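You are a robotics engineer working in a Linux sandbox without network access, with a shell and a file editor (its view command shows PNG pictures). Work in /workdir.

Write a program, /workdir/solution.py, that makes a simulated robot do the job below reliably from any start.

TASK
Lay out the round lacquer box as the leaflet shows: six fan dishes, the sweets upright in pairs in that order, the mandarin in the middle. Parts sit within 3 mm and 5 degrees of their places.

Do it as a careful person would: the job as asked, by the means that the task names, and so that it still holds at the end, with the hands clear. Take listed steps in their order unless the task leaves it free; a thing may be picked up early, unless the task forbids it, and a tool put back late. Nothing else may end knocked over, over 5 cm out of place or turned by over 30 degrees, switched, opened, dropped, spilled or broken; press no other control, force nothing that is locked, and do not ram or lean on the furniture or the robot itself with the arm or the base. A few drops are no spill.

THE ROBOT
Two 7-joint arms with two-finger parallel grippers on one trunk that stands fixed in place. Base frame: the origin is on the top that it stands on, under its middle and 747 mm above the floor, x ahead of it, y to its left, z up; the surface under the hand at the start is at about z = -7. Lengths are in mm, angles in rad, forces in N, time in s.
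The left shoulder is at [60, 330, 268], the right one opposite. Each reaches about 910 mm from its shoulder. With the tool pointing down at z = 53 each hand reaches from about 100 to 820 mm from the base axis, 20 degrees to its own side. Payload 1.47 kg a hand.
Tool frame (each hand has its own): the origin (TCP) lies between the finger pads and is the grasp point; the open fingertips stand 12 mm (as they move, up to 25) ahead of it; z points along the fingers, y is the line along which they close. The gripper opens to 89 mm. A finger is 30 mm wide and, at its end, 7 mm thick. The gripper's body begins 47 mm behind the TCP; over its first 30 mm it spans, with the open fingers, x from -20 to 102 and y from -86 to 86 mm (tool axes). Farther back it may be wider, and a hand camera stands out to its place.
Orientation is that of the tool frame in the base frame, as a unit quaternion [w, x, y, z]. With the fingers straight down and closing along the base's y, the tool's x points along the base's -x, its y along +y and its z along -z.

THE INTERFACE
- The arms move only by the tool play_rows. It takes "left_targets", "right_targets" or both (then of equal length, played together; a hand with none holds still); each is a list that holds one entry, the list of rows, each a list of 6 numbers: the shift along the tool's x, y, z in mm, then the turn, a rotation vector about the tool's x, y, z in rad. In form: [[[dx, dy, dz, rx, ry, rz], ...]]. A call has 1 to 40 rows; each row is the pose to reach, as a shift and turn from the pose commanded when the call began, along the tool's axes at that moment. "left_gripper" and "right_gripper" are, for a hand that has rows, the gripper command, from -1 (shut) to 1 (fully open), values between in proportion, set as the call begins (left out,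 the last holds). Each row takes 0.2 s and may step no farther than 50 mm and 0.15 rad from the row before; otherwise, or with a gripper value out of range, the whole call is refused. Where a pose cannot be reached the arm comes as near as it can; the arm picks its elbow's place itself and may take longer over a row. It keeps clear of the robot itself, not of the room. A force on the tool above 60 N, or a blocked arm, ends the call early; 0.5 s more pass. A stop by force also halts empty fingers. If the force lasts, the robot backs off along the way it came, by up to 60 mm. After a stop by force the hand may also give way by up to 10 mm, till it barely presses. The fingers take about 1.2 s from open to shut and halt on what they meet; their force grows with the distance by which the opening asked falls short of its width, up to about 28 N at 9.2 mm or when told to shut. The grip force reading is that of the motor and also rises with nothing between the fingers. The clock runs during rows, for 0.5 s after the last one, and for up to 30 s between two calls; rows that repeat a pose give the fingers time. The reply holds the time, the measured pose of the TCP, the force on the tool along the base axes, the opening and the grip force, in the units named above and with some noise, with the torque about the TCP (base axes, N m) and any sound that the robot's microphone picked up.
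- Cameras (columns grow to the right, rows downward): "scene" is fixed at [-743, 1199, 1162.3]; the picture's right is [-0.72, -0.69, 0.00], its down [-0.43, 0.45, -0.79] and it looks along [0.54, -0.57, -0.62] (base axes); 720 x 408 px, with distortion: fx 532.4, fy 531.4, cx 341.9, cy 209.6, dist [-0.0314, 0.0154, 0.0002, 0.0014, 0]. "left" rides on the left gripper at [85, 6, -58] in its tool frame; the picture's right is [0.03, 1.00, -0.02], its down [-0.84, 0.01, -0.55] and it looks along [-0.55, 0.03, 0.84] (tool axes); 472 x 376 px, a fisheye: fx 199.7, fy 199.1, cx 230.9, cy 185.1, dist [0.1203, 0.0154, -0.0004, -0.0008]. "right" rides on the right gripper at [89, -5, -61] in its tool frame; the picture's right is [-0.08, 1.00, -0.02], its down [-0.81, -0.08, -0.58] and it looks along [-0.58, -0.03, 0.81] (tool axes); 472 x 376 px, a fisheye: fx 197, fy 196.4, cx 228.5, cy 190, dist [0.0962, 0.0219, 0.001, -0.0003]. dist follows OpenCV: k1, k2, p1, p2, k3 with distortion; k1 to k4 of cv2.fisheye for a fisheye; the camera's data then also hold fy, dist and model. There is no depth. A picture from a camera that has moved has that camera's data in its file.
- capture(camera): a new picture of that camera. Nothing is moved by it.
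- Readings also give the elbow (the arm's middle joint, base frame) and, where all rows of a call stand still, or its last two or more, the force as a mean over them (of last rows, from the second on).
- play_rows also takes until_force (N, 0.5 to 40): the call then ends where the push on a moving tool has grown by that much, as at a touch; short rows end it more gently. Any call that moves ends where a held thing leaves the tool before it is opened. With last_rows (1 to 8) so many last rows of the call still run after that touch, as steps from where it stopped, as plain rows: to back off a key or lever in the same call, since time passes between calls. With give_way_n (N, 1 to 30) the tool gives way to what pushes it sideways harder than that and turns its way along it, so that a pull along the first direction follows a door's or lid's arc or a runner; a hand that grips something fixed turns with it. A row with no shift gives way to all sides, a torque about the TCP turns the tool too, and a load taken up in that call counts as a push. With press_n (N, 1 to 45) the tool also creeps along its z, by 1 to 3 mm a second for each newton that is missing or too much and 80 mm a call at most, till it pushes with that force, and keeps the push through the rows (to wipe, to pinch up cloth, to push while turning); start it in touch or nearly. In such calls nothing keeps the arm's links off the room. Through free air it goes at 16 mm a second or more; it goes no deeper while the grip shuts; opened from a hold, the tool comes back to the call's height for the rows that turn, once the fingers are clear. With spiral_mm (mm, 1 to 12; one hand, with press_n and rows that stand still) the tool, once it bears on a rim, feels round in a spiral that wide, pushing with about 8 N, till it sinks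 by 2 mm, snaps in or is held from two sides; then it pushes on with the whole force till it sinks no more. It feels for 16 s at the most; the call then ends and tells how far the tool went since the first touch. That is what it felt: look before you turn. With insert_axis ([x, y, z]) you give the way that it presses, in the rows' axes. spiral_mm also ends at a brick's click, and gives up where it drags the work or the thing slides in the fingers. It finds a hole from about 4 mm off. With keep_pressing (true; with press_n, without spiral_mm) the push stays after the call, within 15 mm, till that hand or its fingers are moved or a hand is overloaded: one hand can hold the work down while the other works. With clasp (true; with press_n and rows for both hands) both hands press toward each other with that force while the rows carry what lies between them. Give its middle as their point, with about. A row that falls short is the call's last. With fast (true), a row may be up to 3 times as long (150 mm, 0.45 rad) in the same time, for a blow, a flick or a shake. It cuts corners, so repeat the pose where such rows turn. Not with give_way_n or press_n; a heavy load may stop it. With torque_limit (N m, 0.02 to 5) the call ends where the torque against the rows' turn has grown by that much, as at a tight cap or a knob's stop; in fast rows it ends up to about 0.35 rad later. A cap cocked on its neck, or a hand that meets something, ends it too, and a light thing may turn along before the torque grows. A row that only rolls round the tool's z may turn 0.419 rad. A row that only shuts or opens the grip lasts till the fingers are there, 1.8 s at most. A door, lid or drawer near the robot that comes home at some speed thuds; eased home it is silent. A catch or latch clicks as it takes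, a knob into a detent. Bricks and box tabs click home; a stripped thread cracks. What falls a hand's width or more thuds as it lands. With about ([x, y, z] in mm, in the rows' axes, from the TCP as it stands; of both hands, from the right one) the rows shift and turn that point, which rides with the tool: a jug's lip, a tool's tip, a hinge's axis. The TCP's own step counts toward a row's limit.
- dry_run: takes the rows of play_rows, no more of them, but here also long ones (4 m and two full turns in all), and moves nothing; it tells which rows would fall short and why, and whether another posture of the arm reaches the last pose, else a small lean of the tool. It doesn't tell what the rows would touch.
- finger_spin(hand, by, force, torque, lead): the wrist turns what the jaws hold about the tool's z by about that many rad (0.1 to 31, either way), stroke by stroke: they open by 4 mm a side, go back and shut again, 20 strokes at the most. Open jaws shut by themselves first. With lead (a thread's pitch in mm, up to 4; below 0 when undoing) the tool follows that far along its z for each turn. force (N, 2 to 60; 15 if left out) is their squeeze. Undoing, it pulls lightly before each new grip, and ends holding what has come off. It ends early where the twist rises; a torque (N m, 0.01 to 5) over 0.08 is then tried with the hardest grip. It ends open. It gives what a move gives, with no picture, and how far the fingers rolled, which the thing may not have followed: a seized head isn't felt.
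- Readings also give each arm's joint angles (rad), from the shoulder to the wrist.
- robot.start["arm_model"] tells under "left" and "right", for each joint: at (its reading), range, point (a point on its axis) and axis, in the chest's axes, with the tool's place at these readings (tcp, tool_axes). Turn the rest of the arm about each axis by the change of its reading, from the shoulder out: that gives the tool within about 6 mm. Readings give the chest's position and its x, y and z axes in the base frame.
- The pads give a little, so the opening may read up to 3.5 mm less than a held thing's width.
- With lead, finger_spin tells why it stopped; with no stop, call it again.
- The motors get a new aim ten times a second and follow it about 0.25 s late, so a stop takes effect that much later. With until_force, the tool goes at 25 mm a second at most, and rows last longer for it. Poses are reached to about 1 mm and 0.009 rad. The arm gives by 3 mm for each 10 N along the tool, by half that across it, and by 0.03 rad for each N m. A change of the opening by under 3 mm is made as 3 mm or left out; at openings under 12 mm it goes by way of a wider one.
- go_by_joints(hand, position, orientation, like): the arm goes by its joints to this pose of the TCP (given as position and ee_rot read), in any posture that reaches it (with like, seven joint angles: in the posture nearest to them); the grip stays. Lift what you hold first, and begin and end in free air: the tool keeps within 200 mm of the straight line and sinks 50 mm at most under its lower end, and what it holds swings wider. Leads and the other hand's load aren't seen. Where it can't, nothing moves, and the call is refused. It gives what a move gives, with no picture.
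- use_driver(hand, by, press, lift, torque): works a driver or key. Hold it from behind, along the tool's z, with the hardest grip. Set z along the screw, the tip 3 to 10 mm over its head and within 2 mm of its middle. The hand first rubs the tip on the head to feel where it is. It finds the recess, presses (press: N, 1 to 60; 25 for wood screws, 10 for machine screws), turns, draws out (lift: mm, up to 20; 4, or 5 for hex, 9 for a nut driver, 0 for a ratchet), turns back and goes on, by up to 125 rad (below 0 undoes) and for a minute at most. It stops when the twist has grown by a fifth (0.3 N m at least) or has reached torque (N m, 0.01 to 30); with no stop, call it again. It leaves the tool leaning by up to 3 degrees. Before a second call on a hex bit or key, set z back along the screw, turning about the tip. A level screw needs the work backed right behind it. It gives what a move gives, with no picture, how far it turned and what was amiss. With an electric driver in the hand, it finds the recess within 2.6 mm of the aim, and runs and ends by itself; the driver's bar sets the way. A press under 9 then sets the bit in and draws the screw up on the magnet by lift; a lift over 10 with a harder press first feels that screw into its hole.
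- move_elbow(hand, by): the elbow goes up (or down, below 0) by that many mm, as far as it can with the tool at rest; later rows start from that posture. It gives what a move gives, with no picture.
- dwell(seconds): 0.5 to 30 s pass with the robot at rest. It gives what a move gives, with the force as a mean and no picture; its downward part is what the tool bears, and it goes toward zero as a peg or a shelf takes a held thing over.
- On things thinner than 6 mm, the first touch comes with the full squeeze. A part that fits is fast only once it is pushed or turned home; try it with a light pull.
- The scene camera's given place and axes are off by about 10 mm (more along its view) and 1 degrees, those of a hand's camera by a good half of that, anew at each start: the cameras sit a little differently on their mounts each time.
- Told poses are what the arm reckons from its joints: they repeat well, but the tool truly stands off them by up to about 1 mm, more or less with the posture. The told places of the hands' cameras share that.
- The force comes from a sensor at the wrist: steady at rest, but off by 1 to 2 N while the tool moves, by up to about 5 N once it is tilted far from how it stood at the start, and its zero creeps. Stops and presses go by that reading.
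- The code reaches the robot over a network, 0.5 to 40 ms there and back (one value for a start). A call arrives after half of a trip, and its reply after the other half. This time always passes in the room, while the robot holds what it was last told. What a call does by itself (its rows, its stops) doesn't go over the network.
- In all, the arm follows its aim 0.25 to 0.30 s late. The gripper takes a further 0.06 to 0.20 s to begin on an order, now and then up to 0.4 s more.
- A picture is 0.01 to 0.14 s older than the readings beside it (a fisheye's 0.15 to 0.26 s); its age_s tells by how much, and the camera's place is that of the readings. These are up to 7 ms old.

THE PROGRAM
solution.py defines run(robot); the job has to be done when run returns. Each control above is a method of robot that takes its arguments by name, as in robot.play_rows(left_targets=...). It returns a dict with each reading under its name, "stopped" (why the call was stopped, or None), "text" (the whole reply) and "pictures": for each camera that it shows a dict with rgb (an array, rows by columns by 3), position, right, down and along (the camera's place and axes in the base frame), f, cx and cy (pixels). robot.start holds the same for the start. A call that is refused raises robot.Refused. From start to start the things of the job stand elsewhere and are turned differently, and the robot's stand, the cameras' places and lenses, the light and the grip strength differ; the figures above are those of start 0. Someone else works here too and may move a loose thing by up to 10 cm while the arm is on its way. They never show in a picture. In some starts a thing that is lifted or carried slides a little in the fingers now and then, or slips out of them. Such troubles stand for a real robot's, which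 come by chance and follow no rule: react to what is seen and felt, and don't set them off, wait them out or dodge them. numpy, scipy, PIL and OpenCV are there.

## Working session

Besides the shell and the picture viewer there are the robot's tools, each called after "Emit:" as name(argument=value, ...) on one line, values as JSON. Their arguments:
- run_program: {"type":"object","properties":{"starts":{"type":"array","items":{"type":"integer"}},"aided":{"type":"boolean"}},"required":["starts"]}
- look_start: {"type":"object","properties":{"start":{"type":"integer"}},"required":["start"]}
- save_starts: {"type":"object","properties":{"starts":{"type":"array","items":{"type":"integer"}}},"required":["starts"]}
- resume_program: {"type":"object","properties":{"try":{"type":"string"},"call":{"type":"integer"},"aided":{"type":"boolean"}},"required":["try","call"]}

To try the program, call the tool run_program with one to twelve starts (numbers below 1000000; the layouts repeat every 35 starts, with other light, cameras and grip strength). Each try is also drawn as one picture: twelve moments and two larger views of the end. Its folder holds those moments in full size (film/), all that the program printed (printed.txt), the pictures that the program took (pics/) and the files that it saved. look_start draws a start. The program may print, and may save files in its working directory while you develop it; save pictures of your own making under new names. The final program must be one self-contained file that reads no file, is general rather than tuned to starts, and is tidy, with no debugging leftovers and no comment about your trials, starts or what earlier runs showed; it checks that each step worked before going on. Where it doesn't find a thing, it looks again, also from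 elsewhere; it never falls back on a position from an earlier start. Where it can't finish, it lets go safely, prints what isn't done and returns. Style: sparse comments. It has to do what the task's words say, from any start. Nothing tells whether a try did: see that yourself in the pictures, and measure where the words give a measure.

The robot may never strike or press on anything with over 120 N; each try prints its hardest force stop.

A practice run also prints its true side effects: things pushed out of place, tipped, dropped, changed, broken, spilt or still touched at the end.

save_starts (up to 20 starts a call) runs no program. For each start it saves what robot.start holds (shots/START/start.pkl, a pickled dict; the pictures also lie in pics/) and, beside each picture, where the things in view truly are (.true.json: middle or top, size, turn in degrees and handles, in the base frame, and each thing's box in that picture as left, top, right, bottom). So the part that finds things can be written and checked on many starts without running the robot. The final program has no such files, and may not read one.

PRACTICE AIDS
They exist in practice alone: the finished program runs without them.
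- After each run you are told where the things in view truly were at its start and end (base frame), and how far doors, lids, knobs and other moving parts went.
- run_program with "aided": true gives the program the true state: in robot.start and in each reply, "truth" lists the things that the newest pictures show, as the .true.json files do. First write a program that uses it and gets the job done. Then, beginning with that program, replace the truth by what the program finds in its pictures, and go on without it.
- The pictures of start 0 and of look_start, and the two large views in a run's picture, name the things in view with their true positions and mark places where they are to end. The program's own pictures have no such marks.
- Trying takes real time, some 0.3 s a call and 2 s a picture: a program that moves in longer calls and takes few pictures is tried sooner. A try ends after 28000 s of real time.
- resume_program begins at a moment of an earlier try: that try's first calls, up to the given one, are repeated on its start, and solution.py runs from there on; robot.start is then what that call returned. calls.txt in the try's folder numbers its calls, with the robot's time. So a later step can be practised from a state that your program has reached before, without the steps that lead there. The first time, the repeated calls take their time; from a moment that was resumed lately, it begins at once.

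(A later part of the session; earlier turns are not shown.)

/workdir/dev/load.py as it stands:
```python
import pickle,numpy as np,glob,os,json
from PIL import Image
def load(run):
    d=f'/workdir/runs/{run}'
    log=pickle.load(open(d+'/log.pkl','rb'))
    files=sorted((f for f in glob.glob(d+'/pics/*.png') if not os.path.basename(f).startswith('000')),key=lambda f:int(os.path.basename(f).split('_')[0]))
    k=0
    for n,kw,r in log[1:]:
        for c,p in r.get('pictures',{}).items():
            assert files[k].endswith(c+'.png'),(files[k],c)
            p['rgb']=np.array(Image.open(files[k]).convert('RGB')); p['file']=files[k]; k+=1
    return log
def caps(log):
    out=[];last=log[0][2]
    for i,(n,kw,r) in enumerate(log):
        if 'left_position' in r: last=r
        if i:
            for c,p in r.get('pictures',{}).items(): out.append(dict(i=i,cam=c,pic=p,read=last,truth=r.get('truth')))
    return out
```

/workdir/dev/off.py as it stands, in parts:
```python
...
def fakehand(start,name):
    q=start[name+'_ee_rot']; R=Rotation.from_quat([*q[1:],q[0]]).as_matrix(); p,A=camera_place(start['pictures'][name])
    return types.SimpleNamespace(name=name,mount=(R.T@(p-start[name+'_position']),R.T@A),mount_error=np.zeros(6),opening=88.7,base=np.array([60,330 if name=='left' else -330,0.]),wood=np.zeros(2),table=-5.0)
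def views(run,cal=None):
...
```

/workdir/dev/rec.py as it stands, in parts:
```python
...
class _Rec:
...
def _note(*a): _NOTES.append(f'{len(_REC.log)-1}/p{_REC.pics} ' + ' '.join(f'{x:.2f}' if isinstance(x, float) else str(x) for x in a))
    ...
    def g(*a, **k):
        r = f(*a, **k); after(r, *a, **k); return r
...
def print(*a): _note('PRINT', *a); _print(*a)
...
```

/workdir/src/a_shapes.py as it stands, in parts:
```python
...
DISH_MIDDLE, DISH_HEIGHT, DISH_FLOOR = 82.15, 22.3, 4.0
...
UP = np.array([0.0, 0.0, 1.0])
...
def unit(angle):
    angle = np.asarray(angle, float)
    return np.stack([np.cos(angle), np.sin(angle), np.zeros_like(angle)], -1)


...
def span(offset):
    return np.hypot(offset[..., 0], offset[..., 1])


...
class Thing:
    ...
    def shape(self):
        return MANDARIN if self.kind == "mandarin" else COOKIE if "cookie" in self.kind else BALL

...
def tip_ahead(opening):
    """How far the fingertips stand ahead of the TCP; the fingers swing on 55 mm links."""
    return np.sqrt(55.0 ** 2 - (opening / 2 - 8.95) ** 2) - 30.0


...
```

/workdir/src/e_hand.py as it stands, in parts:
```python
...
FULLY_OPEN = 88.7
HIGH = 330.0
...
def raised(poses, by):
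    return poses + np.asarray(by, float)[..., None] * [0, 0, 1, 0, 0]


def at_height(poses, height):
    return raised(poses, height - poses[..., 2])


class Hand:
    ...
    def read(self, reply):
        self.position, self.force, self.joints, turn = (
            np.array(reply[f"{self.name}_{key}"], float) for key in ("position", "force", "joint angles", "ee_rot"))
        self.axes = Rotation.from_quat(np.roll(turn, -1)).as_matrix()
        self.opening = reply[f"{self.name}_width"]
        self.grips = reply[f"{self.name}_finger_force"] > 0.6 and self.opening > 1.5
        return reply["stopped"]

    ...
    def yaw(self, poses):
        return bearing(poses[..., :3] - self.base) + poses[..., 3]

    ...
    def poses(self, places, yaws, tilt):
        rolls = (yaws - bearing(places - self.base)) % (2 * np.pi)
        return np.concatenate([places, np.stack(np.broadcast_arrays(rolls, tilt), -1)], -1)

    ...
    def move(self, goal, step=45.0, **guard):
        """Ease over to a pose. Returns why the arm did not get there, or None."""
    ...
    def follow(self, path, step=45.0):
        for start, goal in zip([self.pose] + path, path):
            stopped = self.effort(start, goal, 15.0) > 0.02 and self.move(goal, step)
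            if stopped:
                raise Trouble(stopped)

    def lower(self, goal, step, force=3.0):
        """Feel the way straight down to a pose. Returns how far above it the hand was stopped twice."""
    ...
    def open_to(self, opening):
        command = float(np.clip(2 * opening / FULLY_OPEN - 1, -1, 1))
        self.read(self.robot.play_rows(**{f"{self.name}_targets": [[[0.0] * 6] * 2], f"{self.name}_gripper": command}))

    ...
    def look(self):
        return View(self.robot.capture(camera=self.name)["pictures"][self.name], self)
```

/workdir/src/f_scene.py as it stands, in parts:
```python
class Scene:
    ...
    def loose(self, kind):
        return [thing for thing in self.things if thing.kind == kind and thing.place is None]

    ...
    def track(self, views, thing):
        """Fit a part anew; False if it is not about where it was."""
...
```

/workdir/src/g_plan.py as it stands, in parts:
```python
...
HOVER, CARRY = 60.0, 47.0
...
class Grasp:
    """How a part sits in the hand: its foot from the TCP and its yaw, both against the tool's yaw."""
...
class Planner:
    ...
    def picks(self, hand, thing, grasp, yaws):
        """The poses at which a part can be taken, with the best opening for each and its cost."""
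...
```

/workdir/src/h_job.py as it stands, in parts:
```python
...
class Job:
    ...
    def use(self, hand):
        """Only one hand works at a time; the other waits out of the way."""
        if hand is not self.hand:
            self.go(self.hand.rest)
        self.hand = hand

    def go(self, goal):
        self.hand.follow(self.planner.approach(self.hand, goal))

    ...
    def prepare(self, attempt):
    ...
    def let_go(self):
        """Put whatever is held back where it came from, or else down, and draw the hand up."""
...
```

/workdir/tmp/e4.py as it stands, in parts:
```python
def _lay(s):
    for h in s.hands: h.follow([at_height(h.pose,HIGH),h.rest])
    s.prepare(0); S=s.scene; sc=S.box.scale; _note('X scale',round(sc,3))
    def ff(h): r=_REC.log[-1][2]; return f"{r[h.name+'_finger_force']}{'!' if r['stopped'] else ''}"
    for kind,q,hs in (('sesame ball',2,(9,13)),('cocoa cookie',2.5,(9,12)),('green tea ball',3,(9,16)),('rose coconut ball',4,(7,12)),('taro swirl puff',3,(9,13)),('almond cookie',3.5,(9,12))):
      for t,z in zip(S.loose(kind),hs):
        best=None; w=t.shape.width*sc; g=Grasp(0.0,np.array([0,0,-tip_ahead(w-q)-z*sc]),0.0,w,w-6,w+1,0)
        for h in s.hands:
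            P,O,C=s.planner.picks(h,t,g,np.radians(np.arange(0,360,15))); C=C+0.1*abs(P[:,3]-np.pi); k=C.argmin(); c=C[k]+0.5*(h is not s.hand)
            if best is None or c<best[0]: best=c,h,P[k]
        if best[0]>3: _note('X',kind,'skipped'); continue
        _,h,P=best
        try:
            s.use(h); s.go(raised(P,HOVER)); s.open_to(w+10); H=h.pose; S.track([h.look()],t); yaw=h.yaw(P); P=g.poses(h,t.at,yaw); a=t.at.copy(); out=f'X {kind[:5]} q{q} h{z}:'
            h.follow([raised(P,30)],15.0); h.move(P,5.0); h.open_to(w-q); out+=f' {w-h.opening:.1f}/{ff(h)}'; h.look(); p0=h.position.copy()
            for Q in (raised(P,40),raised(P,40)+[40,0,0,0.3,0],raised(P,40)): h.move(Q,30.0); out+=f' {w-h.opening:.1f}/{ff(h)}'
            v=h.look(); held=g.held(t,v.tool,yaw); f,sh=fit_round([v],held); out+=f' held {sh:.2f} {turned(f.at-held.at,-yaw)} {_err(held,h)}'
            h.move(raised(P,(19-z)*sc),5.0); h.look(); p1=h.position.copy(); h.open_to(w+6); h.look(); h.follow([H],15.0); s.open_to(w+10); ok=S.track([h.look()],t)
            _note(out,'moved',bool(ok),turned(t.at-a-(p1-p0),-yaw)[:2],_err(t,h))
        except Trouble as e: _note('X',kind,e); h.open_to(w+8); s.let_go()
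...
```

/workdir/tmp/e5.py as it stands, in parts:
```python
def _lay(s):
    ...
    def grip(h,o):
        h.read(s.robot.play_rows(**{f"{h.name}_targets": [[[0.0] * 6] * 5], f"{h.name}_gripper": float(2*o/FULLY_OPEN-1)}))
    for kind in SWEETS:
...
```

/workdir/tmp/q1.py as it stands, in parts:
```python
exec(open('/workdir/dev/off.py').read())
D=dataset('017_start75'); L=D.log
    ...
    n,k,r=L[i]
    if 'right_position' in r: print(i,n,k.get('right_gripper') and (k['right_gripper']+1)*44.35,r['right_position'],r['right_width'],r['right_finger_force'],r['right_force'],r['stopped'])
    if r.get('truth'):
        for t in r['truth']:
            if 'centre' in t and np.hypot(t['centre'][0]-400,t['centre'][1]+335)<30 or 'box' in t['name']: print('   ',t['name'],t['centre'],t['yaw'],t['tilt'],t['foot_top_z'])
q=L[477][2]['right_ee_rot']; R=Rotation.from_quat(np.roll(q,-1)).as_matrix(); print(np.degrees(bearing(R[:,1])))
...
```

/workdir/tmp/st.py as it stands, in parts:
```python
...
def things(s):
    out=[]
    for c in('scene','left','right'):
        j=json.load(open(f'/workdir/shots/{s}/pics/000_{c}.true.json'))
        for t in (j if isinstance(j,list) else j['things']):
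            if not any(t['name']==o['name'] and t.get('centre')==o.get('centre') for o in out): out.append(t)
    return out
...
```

View /workdir/tmp/b.png

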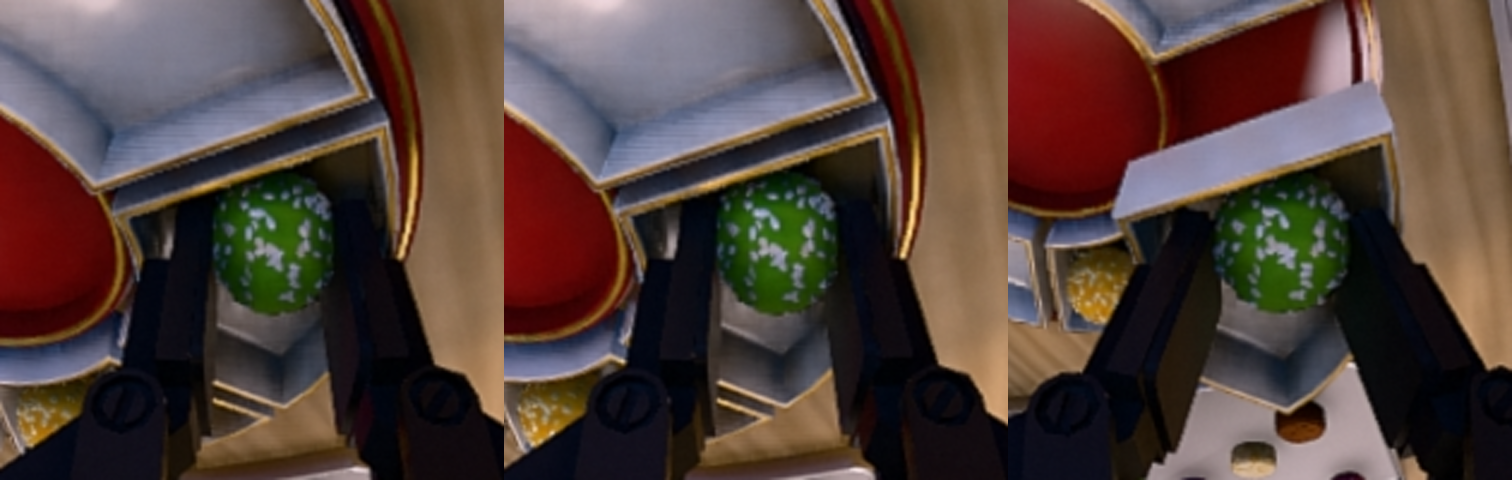

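```bash
cd /workdir && cat tmp/st.py; python - <<'E'
import sys; sys.path.insert(0,'/workdir/tmp')
from st import things
import os
for st in sorted(map(int,os.listdir('/workdir/shots'))):
    T=things(st); b=[t for t in T if 'box' in t['name']]
    c=[t for t in T if 'cookie' in t['name']]; d=[t for t in T if 'dish' in t['name']]
    print(st,b and round(b[0]['size'][0]/240,3),c and c[0]['size'][0],end=' | ')
E
cat tmp/e2.py | head -30
```

```text
import pickle,json,numpy as np,glob
B=np.array([[60,330],[60,-330.]])
def things(s):
    out=[]
    for c in('scene','left','right'):
        j=json.load(open(f'/workdir/shots/{s}/pics/000_{c}.true.json'))
        for t in (j if isinstance(j,list) else j['things']):
            if not any(t['name']==o['name'] and t.get('centre')==o.get('centre') for o in out): out.append(t)
    return out
if __name__=='__main__':
  for s in range(35):
    T=things(s); b=[t for t in T if 'box' in t['name']]
    d=lambda t:np.hypot(*(np.array(t['centre'][:2])-B).T)
    o=f"{s} box {b[0]['centre'][:2]} {d(b[0]).round().astype(int)}" if b else f'{s} nobox'
    for t in T:
        if 'centre' not in t: continue
        r=d(t); n=t['name']
        if 'dish' in n and (r.min()<200 or r[0]>680):
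            k=r.argmin(); v=B[k]-t['centre'][:2]; a=(np.degrees(np.arctan2(v[1],v[0]))-t['yaw']-90+90)%180-90
            o+=f" D{r.round().astype(int)}a{a:.0f}"
        if any(w in n for w in('ball','cookie','puff','mandarin')) and (r.min()<170 or r[1]>680): o+=f" {n[0]}{r.round().astype(int)}"
    L=[t for t in T if 'leaflet' in t['name']]
    print(o.replace('  ',' '),[(l['centre'],l['size'],l['yaw']) for l in L][:1] if s<12 else '')
0 1.062 34.0 | 1 1.062 34.0 | 2 0.938 30.0 | 3 1.017 32.0 | 4 0.929 30.0 | 5 0.942 30.0 | 6 0.942 30.0 | 7 0.979 31.0 | 8 1.008 32.0 | 9 0.933 30.0 | 10 1.054 34.0 | 11 1.046 33.0 | 12 1.008 32.0 | 13 0.975 31.0 | 14 1.004 32.0 | 15 0.929 30.0 | 16 0.938 30.0 | 17 0.988 32.0 | 18 0.938 30.0 | 19 0.946 30.0 | 20 0.996 32.0 | 21 0.979 31.0 | 22 1.017 33.0 | 23 1.0 32.0 | 24 0.971 31.0 | 25 0.979 31.0 | 26 0.954 30.0 | 27 0.983 31.0 | 28 1.042 33.0 | 29 0.963 31.0 | 30 0.917 29.0 | 31 1.025 33.0 | 32 0.933 30.0 | 33 1.029 33.0 | 34 1.046 33.0 | def _lay(s):
    h=s.hands[1]; s.hand=h
    h.follow([at_height(h.pose,HIGH),h.rest])
    def P(x,z,dy=0.0,y=720): return h.poses(np.array([x,y,z],float),np.array(-np.pi/2+dy),0.0)
    def feel(P,t,t1,ax,sign):
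        h.follow([P(t)],15.0)
        h.move(P(t1),1.5,until_force=2.0)
        t=(h.position[ax]-(h.table if ax==2 else 0))-sign*0.8; h.aim=h.position; out=[]
        h.move(P(t),2.0); f0=h.force[ax]
        for k in range(12):
            t+=sign*0.6; h.move(P(t),2.0); f=-sign*(h.force[ax]-f0); out.append((round(h.position[ax],1),round(f,1)))
            if f>2.5: break
        return [(float(a),float(b)) for a,b in out[-2:]],h.opening
    h.follow([P(-20,120)]); h.open_to(26); h.follow([P(-20,45)])
    r=feel(lambda z:P(-20,z),40,10,2,-1); _print('top',r); z0=r[0][-1][0]+0.1-h.table
    for dy,y,ds in ((0,720,(2,5,7,8,9,10,12,15,20,28)),(0,660,(5,)),(0.35,720,(2,6,12,20)),(np.pi/2,720,(1,3,6,12,25)),(np.pi,720,(5,12))):
        h.follow([at_height(h.pose,z0+25),P(-135,z0+25,dy,y)]); x=-135
        for d in ds:
            r=feel(lambda x:P(x,z0-d,dy,y),x,-80,0,1); _print(round(dy,2),y,d,r); x=r[0][-1][0]-9
            h.follow([P(x,z0-d,dy,y)],15.0)
    h.follow([at_height(h.pose,120)])
Job.lay_out=_lay
_score=lambda:''
PLACES={}
```

```bash
cd /workdir && cat > tmp/e6.py <<'E'
def _lay(s):
    for h in s.hands: h.follow([at_height(h.pose,HIGH),h.rest])
    for a in range(3):
        try: s.prepare(a); break
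        except Trouble: s.let_go()
    S=s.scene; sc=S.box.scale; _note('X scale',str(round(sc,3)))
    def grip(h,o,n=5):
        r=h.read(s.robot.play_rows(**{f"{h.name}_targets": [[[0.0] * 6] * n], f"{h.name}_gripper": float(2*o/FULLY_OPEN-1)}))
        if r: h.read(s.robot.play_rows(**{f"{h.name}_targets": [[[0.0] * 6] * n]}))
    def tz(t):
        T=[x for x in _REC.log[-1][2]['truth'] if t.kind.split()[0] in x['name'] and 'centre' in x and span(np.array(x['centre'])-t.at)<12]
        return T[0]['foot_top_z'][1] if T else np.nan
    D=sorted(((abs(span(d.at-h.base)-420),i,j) for i,d in enumerate(S.loose('dish')) for j,h in enumerate(s.hands)))
    for (_,i,j),ang in zip(D,(6,0)):
        d,h=S.loose('dish')[i],s.hands[j]; s.use(h); X0=51.1*sc-15.4
        def pose(flip):
            y=d.yaw+np.radians(ang); at=d.at-DISH_MIDDLE*sc*unit(d.yaw)+(DISH_MIDDLE*sc-0.5)*unit(y)
            return h.poses(at+(DISH_HEIGHT*sc-6+tip_ahead(30))*UP,np.array(y+flip*np.pi/2),0.0)
        flip=min((-1,1),key=lambda f:abs(pose(f)[3]-np.pi))
        s.go(raised(pose(flip),HOVER)); s.open_to(88); S.track([h.look()],d); grip(h,X0-5); P=pose(flip); out=f'X dish ang{ang} X0 {X0:.1f} low {h.lower(P,3.0):.1f}:'; n=0
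        for dx in np.arange(-2.5,5,0.5):
            grip(h,X0+dx); z=tz(d); o=h.opening; h.move(raised(P,7),4.0); up=tz(d)-z; out+=f' {dx}/{o-X0:.1f}:{up:.0f}'; h.move(P,4.0); grip(h,X0+dx-4); n+=up>4
            if n>2: break
        _note(out); h.follow([raised(P,HOVER)])
    for kind in ('cocoa cookie','sesame ball','rose coconut ball'):
      for t in S.loose(kind)[:2 if 'coc'==kind[:3] else 1]:
        z=18.3*sc-8.0
        best=None; w=t.shape.width*sc; g=Grasp(0.0,np.array([9.5,0,-tip_ahead(w)-z]),0.0,w,w-6,w+1,0)
        for h in s.hands:
            P,O,C=s.planner.picks(h,t,g,np.radians(np.arange(0,360,15))); C=C+0.1*abs(P[:,3]-np.pi); k=C.argmin(); c=C[k]+1.5*(h is not s.hand)
            if best is None or c<best[0]: best=c,h,P[k]
        if best[0]>4: _note('X',kind,'skipped'); continue
        _,h,P=best
        try:
            s.use(h); s.go(raised(P,HOVER)); s.open_to(w+10); H=h.pose; S.track([h.look()],t); yaw=h.yaw(P); out=f'X {kind[:5]} w{w:.1f}:'
            P=g.poses(h,t.at,yaw); h.move(P,5.0); z0=tz(t)
            for d in (1.5,1,0.5,0,-0.5,-1,0,0.5):
                grip(h,min(w-3,w+d-3.1)); q=h.opening-w; h.move(raised(P,7),4.0); a=tz(t)-z0; h.move(raised(P,0.5),4.0)
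                grip(h,w+d); o=h.opening-w; h.move(raised(P,8),4.0); out+=f' {q:.1f}:{a:.0f} {d}/{o:.1f}:{tz(t)-z0:.0f} |'; h.move(P,4.0)
            grip(h,w+6); _note(out); h.follow([H],10.0)
        except Trouble as e: _note('X',kind,e); h.open_to(w+8); s.let_go()
Job.lay_out=_lay
_score=lambda:''
Job.wrong=lambda *a:[]
E
./mk tmp/e6.py
```

```text
1729 solution.py
```

Emit:
run_program(starts=[30,4,15,28], aided=true)

```text
start 30: the program ran to its end; ended at 735 s after 429 calls; force stops 0; side effects: sweet sesame broken; picture: runs/022_start30/film.png
truly, at the start (base frame, mm): round lacquer box middle [240.0, -434.0, -1.0], turned -94.0 degrees; fan dish middle [193.0, -220.0, 1.0], turned 162.0 degrees; fan dish middle [123.0, -70.0, 1.0], turned 39.0 degrees; fan dish middle [341.0, -240.0, 1.0], turned -95.0 degrees; fan dish middle [402.0, -73.0, 1.0], turned -72.0 degrees; fan dish middle [441.0, -179.0, 1.0], turned -89.0 degrees; fan dish middle [602.0, -102.0, 1.0], turned 53.0 degrees; sesame ball middle [247.0, -636.0, 7.0], turned 82.0 degrees; sesame ball middle [190.0, -688.0, 7.0], turned -46.0 degrees; green tea ball middle [334.0, -755.0, 7.0], turned -132.0 degrees; green tea ball middle [359.0, -633.0, 7.0], turned 130.0 degrees; cocoa cookie middle [264.0, -696.0, 2.0], turned 158.0 degrees; cocoa cookie middle [211.0, -775.0, 2.0], turned 44.0 degrees; rose coconut ball middle [308.0, -690.0, 7.0], turned 134.0 degrees; rose coconut ball middle [305.0, -624.0, 7.0], turned -180.0 degrees; almond cookie middle [377.0, -675.0, 2.0], turned -136.0 degrees
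truly, at the end (base frame, mm): round lacquer box middle [240.0, -434.0, -1.0], turned -94.0 degrees; fan dish middle [193.0, -220.0, 1.0], turned 162.0 degrees; fan dish middle [123.0, -70.0, 1.0], turned 39.0 degrees; fan dish middle [341.0, -240.0, 1.0], turned -95.0 degrees; fan dish middle [402.0, -73.0, 1.0], turned -72.0 degrees; fan dish middle [440.0, -181.0, 1.0], turned -89.0 degrees; fan dish middle [602.0, -102.0, 1.0], turned 53.0 degrees; sesame ball middle [248.0, -638.0, 7.0], turned 82.0 degrees; sesame ball middle [190.0, -688.0, 7.0], turned -46.0 degrees; green tea ball middle [334.0, -755.0, 7.0], turned -132.0 degrees; green tea ball middle [359.0, -633.0, 7.0], turned 130.0 degrees; cocoa cookie middle [264.0, -697.0, 2.0], turned 156.0 degrees; cocoa cookie middle [211.0, -775.0, 2.0], turned 45.0 degrees; rose coconut ball middle [308.0, -691.0, 7.0], turned 135.0 degrees; rose coconut ball middle [305.0, -624.0, 7.0], turned -180.0 degrees; almond cookie middle [377.0, -675.0, 2.0], turned -136.0 degrees

calls 430 pics 36 real 541 s, robot 529 s

start 4: the program ran to its end; ended at 723 s after 420 calls; force stops 0; side effects: sweet rose broken; picture: runs/022_start4/film.png
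truly, at the start (base frame, mm): round lacquer box middle [353.0, 191.0, 1.0], turned -86.0 degrees; fan dish middle [119.0, 209.0, 3.0], turned -63.0 degrees; fan dish middle [217.0, 511.0, 3.0], turned -114.0 degrees; fan dish middle [312.0, 419.0, 3.0], turned -82.0 degrees; fan dish middle [316.0, 566.0, 3.0], turned -103.0 degrees; fan dish middle [452.0, 431.0, 3.0], turned 158.0 degrees; fan dish middle [462.0, 536.0, 3.0], turned -106.0 degrees; sesame ball middle [114.0, -120.0, 9.0], turned 69.0 degrees; sesame ball middle [125.0, -68.0, 9.0], turned -82.0 degrees; green tea ball middle [200.0, -162.0, 9.0], turned 57.0 degrees; green tea ball middle [171.0, -115.0, 9.0], turned 178.0 degrees; cocoa cookie middle [302.0, -11.0, 4.0], turned 163.0 degrees; cocoa cookie middle [146.0, -155.0, 4.0], turned 146.0 degrees; rose coconut ball middle [334.0, -70.0, 9.0], turned 38.0 degrees; rose coconut ball middle [279.0, -142.0, 9.0], turned 98.0 degrees; almond cookie middle [241.0, -24.0, 4.0], turned 0.0 degrees
truly, at the end (base frame, mm): round lacquer box middle [353.0, 191.0, 1.0], turned -86.0 degrees; fan dish middle [119.0, 209.0, 3.0], turned -63.0 degrees; fan dish middle [217.0, 511.0, 3.0], turned -114.0 degrees; fan dish middle [312.0, 419.0, 3.0], turned -82.0 degrees; fan dish middle [316.0, 566.0, 3.0], turned -103.0 degrees; fan dish middle [452.0, 430.0, 3.0], turned 158.0 degrees; fan dish middle [463.0, 536.0, 3.0], turned -105.0 degrees; sesame ball middle [114.0, -120.0, 9.0], turned 69.0 degrees; sesame ball middle [126.0, -69.0, 9.0], turned -83.0 degrees; green tea ball middle [200.0, -162.0, 9.0], turned 57.0 degrees; green tea ball middle [171.0, -115.0, 9.0], turned 178.0 degrees; cocoa cookie middle [302.0, -11.0, 4.0], turned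 162.0 degrees; cocoa cookie middle [146.0, -157.0, 4.0], turned 150.0 degrees; rose coconut ball middle [334.0, -70.0, 9.0], turned 38.0 degrees; rose coconut ball middle [278.0, -143.0, 9.0], turned 94.0 degrees; almond cookie middle [241.0, -24.0, 4.0], turned 0.0 degrees

calls 421 pics 36 real 546 s, robot 536 s

start 15: the program ran to its end; ended at 232 s after 144 calls; force stops 0; side effects: none; picture: runs/022_start15/film.png
truly, at the start (base frame, mm): round lacquer box middle [254.0, -395.0, 1.0], turned 168.0 degrees; fan dish middle [234.0, -180.0, 3.0], turned -83.0 degrees; fan dish middle [218.0, 2.0, 3.0], turned -89.0 degrees; fan dish middle [331.0, -201.0, 3.0], turned -96.0 degrees; fan dish middle [318.0, -5.0, 3.0], turned -89.0 degrees; fan dish middle [479.0, -205.0, 3.0], turned -97.0 degrees; fan dish middle [438.0, -4.0, 3.0], turned 64.0 degrees; sesame ball middle [368.0, -584.0, 9.0], turned 18.0 degrees; sesame ball middle [370.0, -636.0, 9.0], turned -6.0 degrees; green tea ball middle [200.0, -720.0, 9.0], turned 175.0 degrees; green tea ball middle [299.0, -581.0, 9.0], turned -42.0 degrees; cocoa cookie middle [244.0, -677.0, 4.0], turned -92.0 degrees; cocoa cookie middle [290.0, -698.0, 4.0], turned 9.0 degrees; rose coconut ball middle [274.0, -649.0, 9.0], turned -57.0 degrees; rose coconut ball middle [245.0, -583.0, 9.0], turned 155.0 degrees; almond cookie middle [154.0, -675.0, 4.0], turned 52.0 degrees
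truly, at the end (base frame, mm): round lacquer box middle [254.0, -395.0, 1.0], turned 168.0 degrees; fan dish middle [234.0, -180.0, 3.0], turned -83.0 degrees; fan dish middle [218.0, 2.0, 3.0], turned -89.0 degrees; fan dish middle [331.0, -201.0, 3.0], turned -96.0 degrees; fan dish middle [318.0, -5.0, 3.0], turned -89.0 degrees; fan dish middle [479.0, -205.0, 3.0], turned -97.0 degrees; fan dish middle [438.0, -4.0, 3.0], turned 64.0 degrees; sesame ball middle [368.0, -584.0, 9.0], turned 18.0 degrees; sesame ball middle [370.0, -636.0, 9.0], turned -6.0 degrees; green tea ball middle [200.0, -720.0, 9.0], turned 175.0 degrees; green tea ball middle [299.0, -581.0, 9.0], turned -42.0 degrees; cocoa cookie middle [244.0, -677.0, 4.0], turned -92.0 degrees; cocoa cookie middle [290.0, -698.0, 4.0], turned 9.0 degrees; rose coconut ball middle [274.0, -649.0, 9.0], turned -57.0 degrees; rose coconut ball middle [245.0, -583.0, 9.0], turned 155.0 degrees; almond cookie middle [154.0, -675.0, 4.0], turned 52.0 degrees

calls 145 pics 42 real 171 s, robot 163 s

start 28: the program ran to its end; ended at 705 s after 400 calls; force stops 0; side effects: none; picture: runs/022_start28/film.png
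truly, at the start (base frame, mm): round lacquer box middle [263.0, -114.0, 2.0], turned -168.0 degrees; fan dish middle [185.0, 86.0, 3.0], turned 155.0 degrees; fan dish middle [238.0, 237.0, 3.0], turned -90.0 degrees; fan dish middle [382.0, 119.0, 3.0], turned -101.0 degrees; fan dish middle [402.0, 300.0, 3.0], turned -88.0 degrees; fan dish middle [468.0, 78.0, 3.0], turned -86.0 degrees; fan dish middle [581.0, 200.0, 3.0], turned 83.0 degrees; sesame ball middle [283.0, -314.0, 9.0], turned 115.0 degrees; sesame ball middle [224.0, -312.0, 9.0], turned 43.0 degrees; green tea ball middle [406.0, -308.0, 9.0], turned 4.0 degrees; green tea ball middle [432.0, -366.0, 9.0], turned -100.0 degrees; cocoa cookie middle [359.0, -443.0, 4.0], turned -90.0 degrees; cocoa cookie middle [401.0, -419.0, 4.0], turned -141.0 degrees; rose coconut ball middle [250.0, -352.0, 9.0], turned 149.0 degrees; rose coconut ball middle [278.0, -417.0, 9.0], turned 135.0 degrees; almond cookie middle [340.0, -314.0, 4.0], turned 112.0 degrees
truly, at the end (base frame, mm): round lacquer box middle [264.0, -114.0, 2.0], turned -168.0 degrees; fan dish middle [183.0, 86.0, 3.0], turned 156.0 degrees; fan dish middle [238.0, 237.0, 3.0], turned -90.0 degrees; fan dish middle [383.0, 118.0, 3.0], turned -100.0 degrees; fan dish middle [402.0, 300.0, 3.0], turned -88.0 degrees; fan dish middle [468.0, 78.0, 3.0], turned -86.0 degrees; fan dish middle [581.0, 200.0, 3.0], turned 83.0 degrees; sesame ball middle [284.0, -314.0, 9.0], turned 120.0 degrees; green tea ball middle [406.0, -308.0, 9.0], turned 4.0 degrees; green tea ball middle [432.0, -366.0, 9.0], turned -100.0 degrees; cocoa cookie middle [360.0, -444.0, 4.0], turned -90.0 degrees; cocoa cookie middle [400.0, -419.0, 4.0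], turned -150.0 degrees; rose coconut ball middle [278.0, -417.0, 9.0], turned 135.0 degrees; almond cookie middle [340.0, -314.0, 4.0], turned 112.0 degrees; almond cookie middle [297.0, -362.0, 4.0], turned 104.0 degrees; taro swirl puff middle [232.0, -436.0, 9.0], turned 93.0 degrees

calls 401 pics 28 real 535 s, robot 525 s
```

```bash
cd /workdir && for s in 30 4 28; do grep ' X ' runs/022_start$s/notes.txt | cut -c1-260; done; W=200 ./nt 022_start15 | head -30; cat runs/022_start15/printed.txt | tail -5
```

```text
115/p30 X scale 0.913
163/p31 X dish ang6 X0 31.2 low 0.9: -2.5/-1.6:0 -2.0/-1.6:0 -1.5/-1.6:0 -1.0/-0.8:0 -0.5/-0.8:0 0.0/0.3:0 0.5/0.3:0 1.0/0.7:6 1.5/1.1:7 2.0/1.5:7
205/p32 X dish ang0 X0 31.2 low -0.1: -2.5/-1.6:0 -2.0/-1.6:0 -1.5/-1.6:0 -1.0/-0.8:0 -0.5/-0.8:0 0.0/0.3:7 0.5/-0.0:0 1.0/0.3:7 1.5/1.1:7
262/p33 X cocoa w29.2: -3.0:0 1.5/1.2:0 | -3.0:0 1/1.2:0 | -3.0:0 0.5/0.4:0 | -3.0:0 0/0.4:0 | -3.4:6 -0.5/-0.3:0 | -4.1:6 -1/-0.7:0 | -3.4:6 0/-0.3:0 | -3.4:7 0.5/0.8:0 |
317/p34 X cocoa w29.2: -2.2:7 1.5/1.2:0 | -3.4:6 1/0.8:0 | -3.0:6 0.5/0.1:0 | -3.0:7 0/0.1:0 | -3.4:6 -0.5/-0.3:0 | -4.1:7 -1/-1.1:0 | -3.7:7 0/0.4:0 | -2.2:6 0.5/0.4:0 |
371/p35 X sesam w27.4: -2.7:7 1.5/2.2:0 | -2.3:7 1/0.7:0 | -3.5:7 0.5/0.7:0 | -3.1:7 0/0.0:0 | -3.1:7 -0.5/0.0:0 | -3.8:7 -1/-1.2:0 | -3.8:7 0/0.3:0 | -2.7:0 0.5/0.3:0 |
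426/p36 X rose  w27.4: -3.1:7 1.5/1.9:0 | -2.7:8 1/1.1:0 | -3.5:8 0.5/0.7:0 | -2.7:7 0/0.3:0 | -3.1:7 -0.5/0.0:0 | -3.5:7 -1/-0.4:0 | -3.1:6 0/0.0:0 | -2.7:7 0.5/0.3:0 |
104/p30 X scale 0.93
149/p31 X dish ang6 X0 32.1 low -0.2: -2.5/-1.7:0 -2.0/-1.7:0 -1.5/-1.7:0 -1.0/-0.5:0 -0.5/-0.5:0 0.0/0.3:0 0.5/0.3:0 1.0/0.7:7 1.5/1.1:7 2.0/1.1:7
191/p32 X dish ang0 X0 32.1 low 0.4: -2.5/-2.1:0 -2.0/-2.1:0 -1.5/-1.3:0 -1.0/-1.3:0 -0.5/-0.1:0 0.0/-0.1:0 0.5/0.3:7 1.0/0.3:7 1.5/0.3:7
249/p33 X cocoa w29.7: -2.9:7 1.5/1.1:0 | -2.5:6 1/1.5:0 | -2.5:7 0.5/0.3:0 | -2.5:7 0/0.3:0 | -2.9:6 -0.5/-0.1:0 | -3.3:6 -1/-0.5:0 | -3.3:7 0/0.3:0 | -2.5:7 0.5/0.3:0 |
305/p34 X cocoa w29.7: -2.5:8 1.5/2.3:0 | -2.5:6 1/1.5:0 | -2.5:8 0.5/0.3:0 | -2.5:6 0/0.3:0 | -3.3:7 -0.5/-0.5:0 | -3.7:7 -1/-0.5:7 | -2.9:6 0/-0.1:0 | -2.5:6 0.5/0.3:0 |
359/p35 X sesam w27.9: -2.3:7 1.5/1.3:0 | -2.7:7 1/1.3:0 | -2.3:7 0.5/0.5:0 | -2.7:7 0/0.1:0 | -3.1:7 -0.5/-0.3:7 | -3.5:7 -1/-0.3:8 | -2.7:7 0/0.1:0 | -2.3:8 0.5/0.5:0 |
415/p36 X rose  w27.9: -2.7:0 1.5/1.3:0 | -3.1:0 1/1.3:0 | -2.7:0 0.5/0.5:0 | -3.1:7 0/-0.3:0 | -3.1:7 -0.5/-0.3:0 | -3.9:8 -1/-1.1:0 | -3.5:7 0/0.1:0 | -2.7:0 0.5/0.1:0 |
84/p22 X scale 1.037
132/p23 X dish ang6 X0 37.6 low -1.0: -2.5/-2.4:0 -2.0/-2.4:0 -1.5/-1.5:0 -1.0/-1.5:0 -0.5/-0.4:0 0.0/0.5:0 0.5/0.5:0 1.0/1.1:6 1.5/1.1:0 2.0/1.6:7 2.5/2.0:7
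176/p24 X dish ang0 X0 37.6 low 0.2: -2.5/-1.5:0 -2.0/-1.5:0 -1.5/-1.5:0 -1.0/-0.9:0 -0.5/-0.9:0 0.0/0.5:0 0.5/0.5:6 1.0/0.9:7 1.5/1.1:8
232/p25 X cocoa w33.2: -2.0:7 1.5/1.6:0 | -2.0:7 1/0.9:0 | -2.0:6 0.5/0.5:0 | -2.4:7 0/0.5:0 | -2.4:7 -0.5/0.5:0 | -2.4:8 -1/-2.4:7 | -2.4:7 0/0.5:0 | -2.0:0 0.5/0.5:0 |
290/p26 X cocoa w33.2: -2.8:6 1.5/1.1:0 | -3.3:0 1/0.9:0 | -2.8:0 0.5/0.0:0 | -2.0:7 0/0.9:0 | -3.3:0 -0.5/-0.4:0 | -3.5:0 -1/-1.3:0 | -2.8:7 0/0.0:0 | -2.0:0 0.5/0.5:0 |
343/p27 X sesam w31.1: -1.8:8 1.5/2.1:0 | -1.8:7 1/0.8:0 | -1.8:7 0.5/0.8:0 | -1.8:7 0/0.8:0 | -2.3:7 -0.5/0.6:0 | -2.7:7 -1/0.1:0 | -1.8:8 0/0.8:0 | -2.3:7 0.5/0.6:0 |
397/p28 X rose  w31.1: -1.8:7 1.5/1.7:0 | -1.4:8 1/0.8:0 | -1.4:7 0.5/0.8:0 | -1.4:7 0/1.2:0 | -1.8:7 -0.5/0.6:0 | -2.3:8 -1/-2.3:8 | -2.3:8 0/0.1:8 | -1.4:7 0.5/1.2:0 |
39/p14 mount right [2.3 4.1 1.6] [0.2 0.3 0.2] E[0.1 0.4 1.3] -17.7deg s0.9293 0.62 table -5.00
39/p14 mount right [2.5 3.3 2.3] [0.1 0.3 0.2] E[-0. 0.4 -0.1] -0.2deg s0.9311 0.91 table -5.00
47/p14 lower 10.14 [0.1 -0.1 0.1] None
85/p28 mount right [2.4 4.1 1.7] [0.2 0.2 0.5] E[0.2 0.5 1.7] -18.6deg s0.9273 0.64 table -5.00
85/p28 mount right [2.2 3.8 2.1] [0.1 0.3 0.6] E[0.2 0.4 0.9] -0.6deg s0.9283 0.90 table -5.00
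94/p28 lower 7.22 [0.1 -0.2 0.] None
132/p42 mount right [2.8 3.5 2.1] [0.1 0.2 0.3] E[0.2 0.5 0.7] -18.4deg s0.9298 0.63 table -5.00
132/p42 mount right [2.8 3.2 2.6] [0.1 0.2 0.3] E[0.2 0.5 -0.1] -0.3deg s0.9301 0.91 table -5.00
140/p42 lower 7.04 [0. -0.1 0.1] None
142/p42 X scale 1.0

calls 145 pics 42 real 171 s, robot 163 s
```

```bash
cd /workdir && cat > tmp/q3.py <<'E'
exec(open('/workdir/dev/off.py').read())
def show(run,a,b,name):
    L=load(run)
    for i in range(a,b):
        n,k,r=L[i]
        if n!='play_rows': continue
        h='right' if 'right_targets' in k else 'left'
        p=np.array(r[h+'_position']); R=Rotation.from_quat(np.roll(r[h+'_ee_rot'],-1)).as_matrix()
        T=[t for t in r['truth'] if name in t['name'] and 'centre' in t and span(np.array(t['centre'])-p)<25]
        g=k.get(h+'_gripper')
        print(i,g and round((g+1)*44.35,1),p[2],r[h+'_width'],r[h+'_finger_force'],r[h+'_force'][2],(r['stopped'] or '')[30:50],T and (((np.array(T[0]['centre'])-p)@R).round(1),T[0]['foot_top_z'],T[0]['yaw'],T[0]['tilt']))
show(sys.argv[1],int(sys.argv[2]),int(sys.argv[3]),sys.argv[4])
E
python tmp/q3.py 022_start4 363 415 rose | awk 'NR<9||NR>18&&NR<27||NR>42'; python tmp/q3.py 022_start28 238 268 cocoa
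```

```text
364 None 30.0 38.4 0.1 -0.4  (array([-9.4,  0. , 21.1]), [-4.0, 21.0], 98.0, 0)
365 24.9 30.2 28.4 0.9 -0.5 the held thing left  (array([-10.5,   0. ,  21.3]), [-4.0, 21.0], 98.0, 0)
366 None 30.3 25.2 3.8 -0.3  (array([-9.6, -0.2, 21.4]), [-4.0, 21.0], 98.0, 0)
367 None 33.6 26.4 2.5 -0.3 the held thing left  (array([-9.4, -0.4, 24.7]), [-4.0, 21.0], 98.0, 0)
368 None 33.3 26.0 0.2 -0.5 the held thing left  (array([-9.7, -0.2, 24.3]), [-4.0, 21.0], 98.0, 0)
369 29.4 33.2 29.2 0.1 -0.2  (array([-9.7, -0.2, 24.2]), [-4.0, 21.0], 98.0, 0)
370 None 38.9 29.2 0.0 -0.3  (array([-9.7,  0. , 29.9]), [-4.0, 21.0], 98.0, 0)
371 None 30.9 29.2 0.0 -0.5  (array([-9.6,  0.3, 21.9]), [-4.0, 21.0], 98.0, 0)
382 28.4 31.1 28.4 0.0 -0.5  (array([-9.2,  0.7, 22.1]), [-4.0, 21.0], 96.0, 0)
383 None 38.1 28.4 0.0 -0.6  (array([-9. ,  0.3, 29.1]), [-4.0, 21.0], 96.0, 0)
384 None 30.9 28.4 0.1 -0.4  (array([-9.9,  0.7, 21.9]), [-4.0, 21.0], 96.0, 0)
385 24.8 31.0 24.8 0.6 -0.2  (array([-10.2,  -0.3,  22. ]), [-4.0, 21.0], 96.0, 0)
386 None 37.5 24.8 0.7 -0.5  (array([-9.9,  0.3, 22.5]), [2.0, 28.0], 96.0, 0)
387 None 31.3 24.8 0.6 -0.3  (array([-9.9, -0.2, 22.3]), [-4.0, 21.0], 96.0, 0)
388 27.9 31.3 27.6 0.0 0.0  (array([-11.1,   0.5,  22.3]), [-4.0, 21.0], 96.0, 0)
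389 None 39.2 27.6 0.2 -0.6  (array([-10.6,   0.7,  30.2]), [-4.0, 21.0], 96.0, 0)
406 27.9 31.5 28.0 0.1 -0.4  (array([-10.7,  -0. ,  22.5]), [-4.0, 21.0], 95.0, 0)
407 None 38.3 28.0 0.1 -0.6  (array([-10.9,   0. ,  29.3]), [-4.0, 21.0], 95.0, 0)
408 None 31.1 28.0 0.0 -0.3  (array([-10.8,  -0.3,  22.1]), [-4.0, 21.0], 95.0, 0)
409 24.9 31.1 25.2 0.1 -0.7  (array([-10.1,   0.4,  22.1]), [-4.0, 21.0], 95.0, 0)
410 None 37.6 25.2 0.0 -0.4  (array([-10. ,   0.2,  28.6]), [-4.0, 21.0], 94.0, 0)
411 None 31.3 25.2 0.0 -0.4  (array([-10.2,   0.2,  22.3]), [-4.0, 21.0], 94.0, 0)
412 28.4 31.3 28.0 0.0 -0.2  (array([-10.2,   0.2,  22.3]), [-4.0, 21.0], 94.0, 0)
413 None 38.8 28.0 0.1 -0.5  (array([-11.1,   0.9,  29.8]), [-4.0, 21.0], 94.0, 0)
414 None 30.8 28.0 0.0 -0.6  (array([-10.2,   0.4,  21.8]), [-4.0, 21.0], 94.0, 0)
238 30.2 31.7 30.4 2.1 0.4  (array([-10.8,  -0.1,  27.7]), [-5.0, 13.0], -90.0, 0)
239 None 38.1 30.4 2.0 -0.1  (array([-10.2,   0.6,  27.1]), [2.0, 19.0], -90.0, 0)
240 None 31.7 30.4 1.2 -0.2  (array([-10.3,   0.3,  27.7]), [-5.0, 13.0], -90.0, 0)
241 34.7 31.7 34.3 0.1 0.0  (array([-10.3,   0.3,  27.7]), [-5.0, 13.0], -90.0, 0)
242 None 39.5 34.3 0.1 -0.1  (array([-10.2,   0.3,  35.5]), [-5.0, 13.0], -90.0, 0)
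243 None 32.0 34.3 0.0 0.0  (array([-9.5,  0. , 28. ]), [-5.0, 13.0], -90.0, 0)
244 30.2 32.1 31.7 0.9 0.0  the held thing left (array([-9.4,  0.1, 28.1]), [-5.0, 13.0], -90.0, 0)
245 None 33.1 29.9 1.0 3.3  (array([-9.7, -0. , 29.1]), [-5.0, 13.0], -90.0, 0)
246 None 38.7 29.7 0.1 -0.1  (array([-9.1,  0.3, 34.7]), [-5.0, 13.0], -90.0, 0)
247 None 33.5 29.9 0.0 1.8  (array([-10.5,  -0. ,  29.5]), [-5.0, 13.0], -90.0, 0)
248 34.2 32.6 34.1 0.0 -0.1  (array([-10.2,  -0.4,  28.6]), [-5.0, 13.0], -90.0, 0)
249 None 39.5 34.1 0.1 0.1  (array([-9.9, -0.3, 35.5]), [-5.0, 13.0], -90.0, 0)
250 None 31.9 34.1 0.1 0.1  (array([-9.4,  0.5, 27.9]), [-5.0, 13.0], -90.0, 0)
251 30.2 32.6 30.4 1.4 3.9  (array([-10. ,  -0.1,  28.6]), [-5.0, 13.0], -90.0, 0)
252 None 38.9 29.9 0.0 -0.1  (array([-10.3,  -0.3,  34.9]), [-5.0, 13.0], -90.0, 0)
253 None 32.9 30.4 1.1 2.8  (array([-10.7,   0.7,  28.9]), [-5.0, 13.0], -90.0, 0)
254 33.7 32.0 33.2 0.0 0.2  (array([-11.6,   0.2,  28. ]), [-5.0, 13.0], -90.0, 0)
255 None 39.4 33.2 0.0 0.0  (array([-11.3,   0.2,  35.4]), [-5.0, 13.0], -90.0, 0)
256 None 31.2 33.2 0.1 0.1  (array([-10.9,   0.4,  27.2]), [-5.0, 13.0], -90.0, 0)
257 30.1 31.9 26.8 18.4 1.0  the held thing left (array([-10. ,   0.6,  27.9]), [-5.0, 13.0], -90.0, 0)
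258 None 31.8 31.2 1.7 0.0  (array([-9.9,  0.7, 27.8]), [-5.0, 13.0], -90.0, 0)
259 None 38.5 31.2 1.7 -0.2  (array([-10.2,   0.7,  27.5]), [2.0, 20.0], -90.0, 0)
260 None 32.7 31.2 1.2 -0.1  (array([-10.9,   0.3,  27.7]), [-4.0, 14.0], -90.0, 0)
261 33.2 32.7 34.1 0.0 0.3  (array([-10.9,   0.3,  28.7]), [-5.0, 13.0], -90.0, 0)
262 None 39.6 34.1 0.0 0.0  (array([-11.7,   0.7,  35.6]), [-5.0, 13.0], -90.0, 0)
263 None 31.8 34.1 0.0 0.2  (array([-11. ,   0.9,  27.8]), [-5.0, 13.0], -90.0, 0)
264 29.6 33.1 29.9 1.2 2.6  the held thing left (array([-10.3,  -0.3,  29.1]), [-5.0, 13.0], -90.0, 0)
265 None 33.2 29.9 0.6 0.8  (array([-11.3,  -0.6,  29.2]), [-5.0, 13.0], -90.0, 0)
266 None 39.8 29.7 0.1 -0.2  (array([-11.4,  -0.7,  35.8]), [-5.0, 13.0], -90.0, 0)
267 None 33.6 29.7 1.1 2.3  (array([-12. ,   0.1,  29.6]), [-5.0, 13.0], -90.0, 0)
```

```bash
cd /workdir && cat > tmp/q4.py <<'E'
import pickle,glob,numpy as np
n=0
for f in sorted(glob.glob('/workdir/runs/02[012]_*/log.pkl')+glob.glob('/workdir/runs/019_*/log.pkl')):
    L=pickle.load(open(f,'rb')); cmd={'left':88.7,'right':88.7}; op=dict(cmd)
    for i,(nm,k,r) in enumerate(L):
        if nm!='play_rows' or 'refused' in r: continue
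        h='right' if 'right_targets' in k else 'left'; g=k.get(h+'_gripper')
        if g is not None:
            g=(g+1)*44.35; n+=1; o=r[h+'_width']
            if (o-g)*np.sign(g-cmd[h])>1.15: print(f[14:25],i,f'cmd {cmd[h]:.1f}->{g:.1f} op {op[h]}->{o} F{r[h+"_finger_force"]}',bool(r['stopped']),'next',L[i+1][2].get(h+'_width'),L[i+1][2].get(h+'_finger_force'))
            cmd[h]=g
        op[h]=r[h+'_width']
print(n)
E
python tmp/q4.py; python tmp/q3.py 022_start30 319 371 sesame | grep -v None; python tmp/q3.py 022_start30 208 218 cocoa; python tmp/q3.py 022_start4 371 382 rose
```

```text
019_start71 130 cmd 39.9->28.4 op 39.6->26.8 F2.8 False next 39.6 0.0
019_start71 182 cmd 37.8->26.3 op 37.6->24.8 F3.8 False next 37.3 0.0
019_start75 163 cmd 34.3->26.3 op 34.5->24.5 F18.0 False next 25.2 5.4
020_start71 148 cmd 41.9->44.0 op 41.9->45.2 F0.1 False next None None
021_start71 201 cmd 41.9->44.0 op 41.9->45.2 F0.0 False next None None
021_start71 204 cmd 44.0->32.0 op 45.2->30.4 F0.8 False next 30.4 1.0
021_start71 257 cmd 41.9->44.0 op 41.9->45.2 F0.0 False next None None
022_start28 257 cmd 33.7->30.1 op 33.2->26.8 F18.4 True next 31.2 1.7
022_start28 370 cmd 28.0->31.1 op 29.7->32.3 F0.1 False next 32.3 0.0
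022_start30 334 cmd 28.4->24.4 op 28.1->20.9 F17.3 True next 23.9 0.9
862
322 24.4 28.4 24.7 1.4 0.2  (array([-8.8,  0.1, 21.4]), [-6.0, 19.0], 82.0, 0)
325 28.9 29.0 29.6 0.0 0.0  (array([-9.4, -0.1, 22. ]), [-6.0, 19.0], 82.0, 0)
328 24.4 28.9 25.1 1.3 0.1  (array([-9. , -0.1, 21.9]), [-6.0, 19.0], 82.0, 0)
331 28.4 29.1 28.1 0.0 -0.1  (array([-9.3, -0.4, 22.1]), [-6.0, 19.0], 82.0, 0)
334 24.4 28.7 20.9 17.3 -0.3  the held thing left (array([-8.1,  0.4, 21.7]), [-6.0, 19.0], 82.0, 0)
338 27.9 29.7 28.1 0.0 -0.3  (array([-8.2,  0.2, 22.7]), [-6.0, 19.0], 82.0, 0)
341 24.3 28.8 24.3 0.4 -0.1  (array([-8.3,  0.3, 21.8]), [-6.0, 19.0], 82.0, 0)
344 27.4 29.0 27.4 0.0 -0.2  (array([-8.3,  0.2, 22. ]), [-6.0, 19.0], 82.0, 0)
347 23.8 28.5 24.3 0.7 -0.3  (array([-8.1, -0.4, 21.5]), [-5.0, 19.0], 82.0, 0)
350 26.9 29.1 27.4 0.0 0.0  (array([-7.5, -0.1, 22.1]), [-6.0, 19.0], 82.0, 0)
353 23.3 28.4 23.6 0.8 0.3  (array([-6.7, -0.1, 21.4]), [-6.0, 19.0], 82.0, 0)
356 26.4 29.0 26.2 0.0 -0.1  (array([-7.1,  0. , 22. ]), [-6.0, 19.0], 82.0, 0)
359 24.3 28.7 23.6 0.2 0.1  (array([-6.7,  0.1, 21.7]), [-6.0, 19.0], 82.0, 0)
362 27.4 29.1 27.7 0.1 -0.2  (array([-6.4, -0.2, 22.1]), [-6.0, 19.0], 83.0, 0)
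365 24.4 28.5 24.7 0.0 -0.1  (array([-6.8, -0.2, 21.5]), [-6.0, 19.0], 83.0, 0)
368 27.9 29.5 27.7 0.2 -0.1  (array([-6.6, -0.1, 22.5]), [-6.0, 19.0], 82.0, 0)
208 None 89.0 28.5 0.1 -0.1  []
209 None 88.6 28.5 0.2 0.0  (array([-10.5,   1.7,  86.6]), [-6.0, 10.0], 44.0, 0)
210 39.2 88.5 39.1 0.0 -0.2  (array([-10.6,   1.5,  86.5]), [-6.0, 10.0], 44.0, 0)
212 None 28.7 39.1 0.1 -0.2  (array([-11.7,   1.1,  26.7]), [-6.0, 10.0], 44.0, 0)
213 26.2 28.2 26.2 0.1 -0.1  the held thing left (array([-11.1,   0.2,  26.2]), [-6.0, 10.0], 45.0, 0)
214 None 27.9 26.2 0.1 -0.3  (array([-11.1,   0.2,  25.9]), [-6.0, 10.0], 45.0, 0)
215 None 35.0 26.2 0.1 -0.4  (array([-11. ,   0.1,  33. ]), [-6.0, 10.0], 45.0, 0)
216 None 28.5 26.2 0.0 0.1  (array([-10.3,   0.3,  26.5]), [-6.0, 10.0], 45.0, 0)
217 30.7 28.7 30.4 0.0 0.2  (array([-10.4,   0.4,  26.7]), [-6.0, 10.0], 45.0, 0)
371 None 30.9 29.2 0.0 -0.5  (array([-9.6,  0.3, 21.9]), [-4.0, 21.0], 98.0, 0)
372 24.9 30.9 29.2 1.1 -0.6 the held thing left  (array([-9.6,  0.4, 21.9]), [-4.0, 21.0], 97.0, 0)
373 None 31.0 24.8 5.4 0.1  (array([-9.6,  0.3, 22. ]), [-4.0, 21.0], 97.0, 0)
374 None 36.7 25.2 0.0 -1.0 the held thing left  (array([-9.5,  0.5, 27.7]), [-4.0, 21.0], 96.0, 0)
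375 None 31.6 25.2 0.0 -0.5  (array([-9.5,  0.4, 22.6]), [-4.0, 21.0], 96.0, 0)
376 28.9 31.6 29.2 0.1 -0.6  (array([-9.5,  0.3, 22.6]), [-4.0, 21.0], 96.0, 0)
377 None 38.6 29.2 0.1 -0.6  (array([-9.6,  0.5, 29.6]), [-4.0, 21.0], 96.0, 0)
378 None 30.5 29.2 0.2 -0.5  (array([-9.6,  0.3, 21.5]), [-4.0, 21.0], 96.0, 0)
379 24.9 30.6 25.2 0.0 -0.6  (array([-9.2,  0.1, 21.6]), [-4.0, 21.0], 97.0, 0)
380 None 38.7 25.2 0.0 -0.5  (array([-9.3, -0.1, 29.7]), [-4.0, 21.0], 97.0, 0)
381 None 31.1 25.2 0.0 -0.4  (array([-9.2,  0.6, 22.1]), [-4.0, 21.0], 96.0, 0)
```

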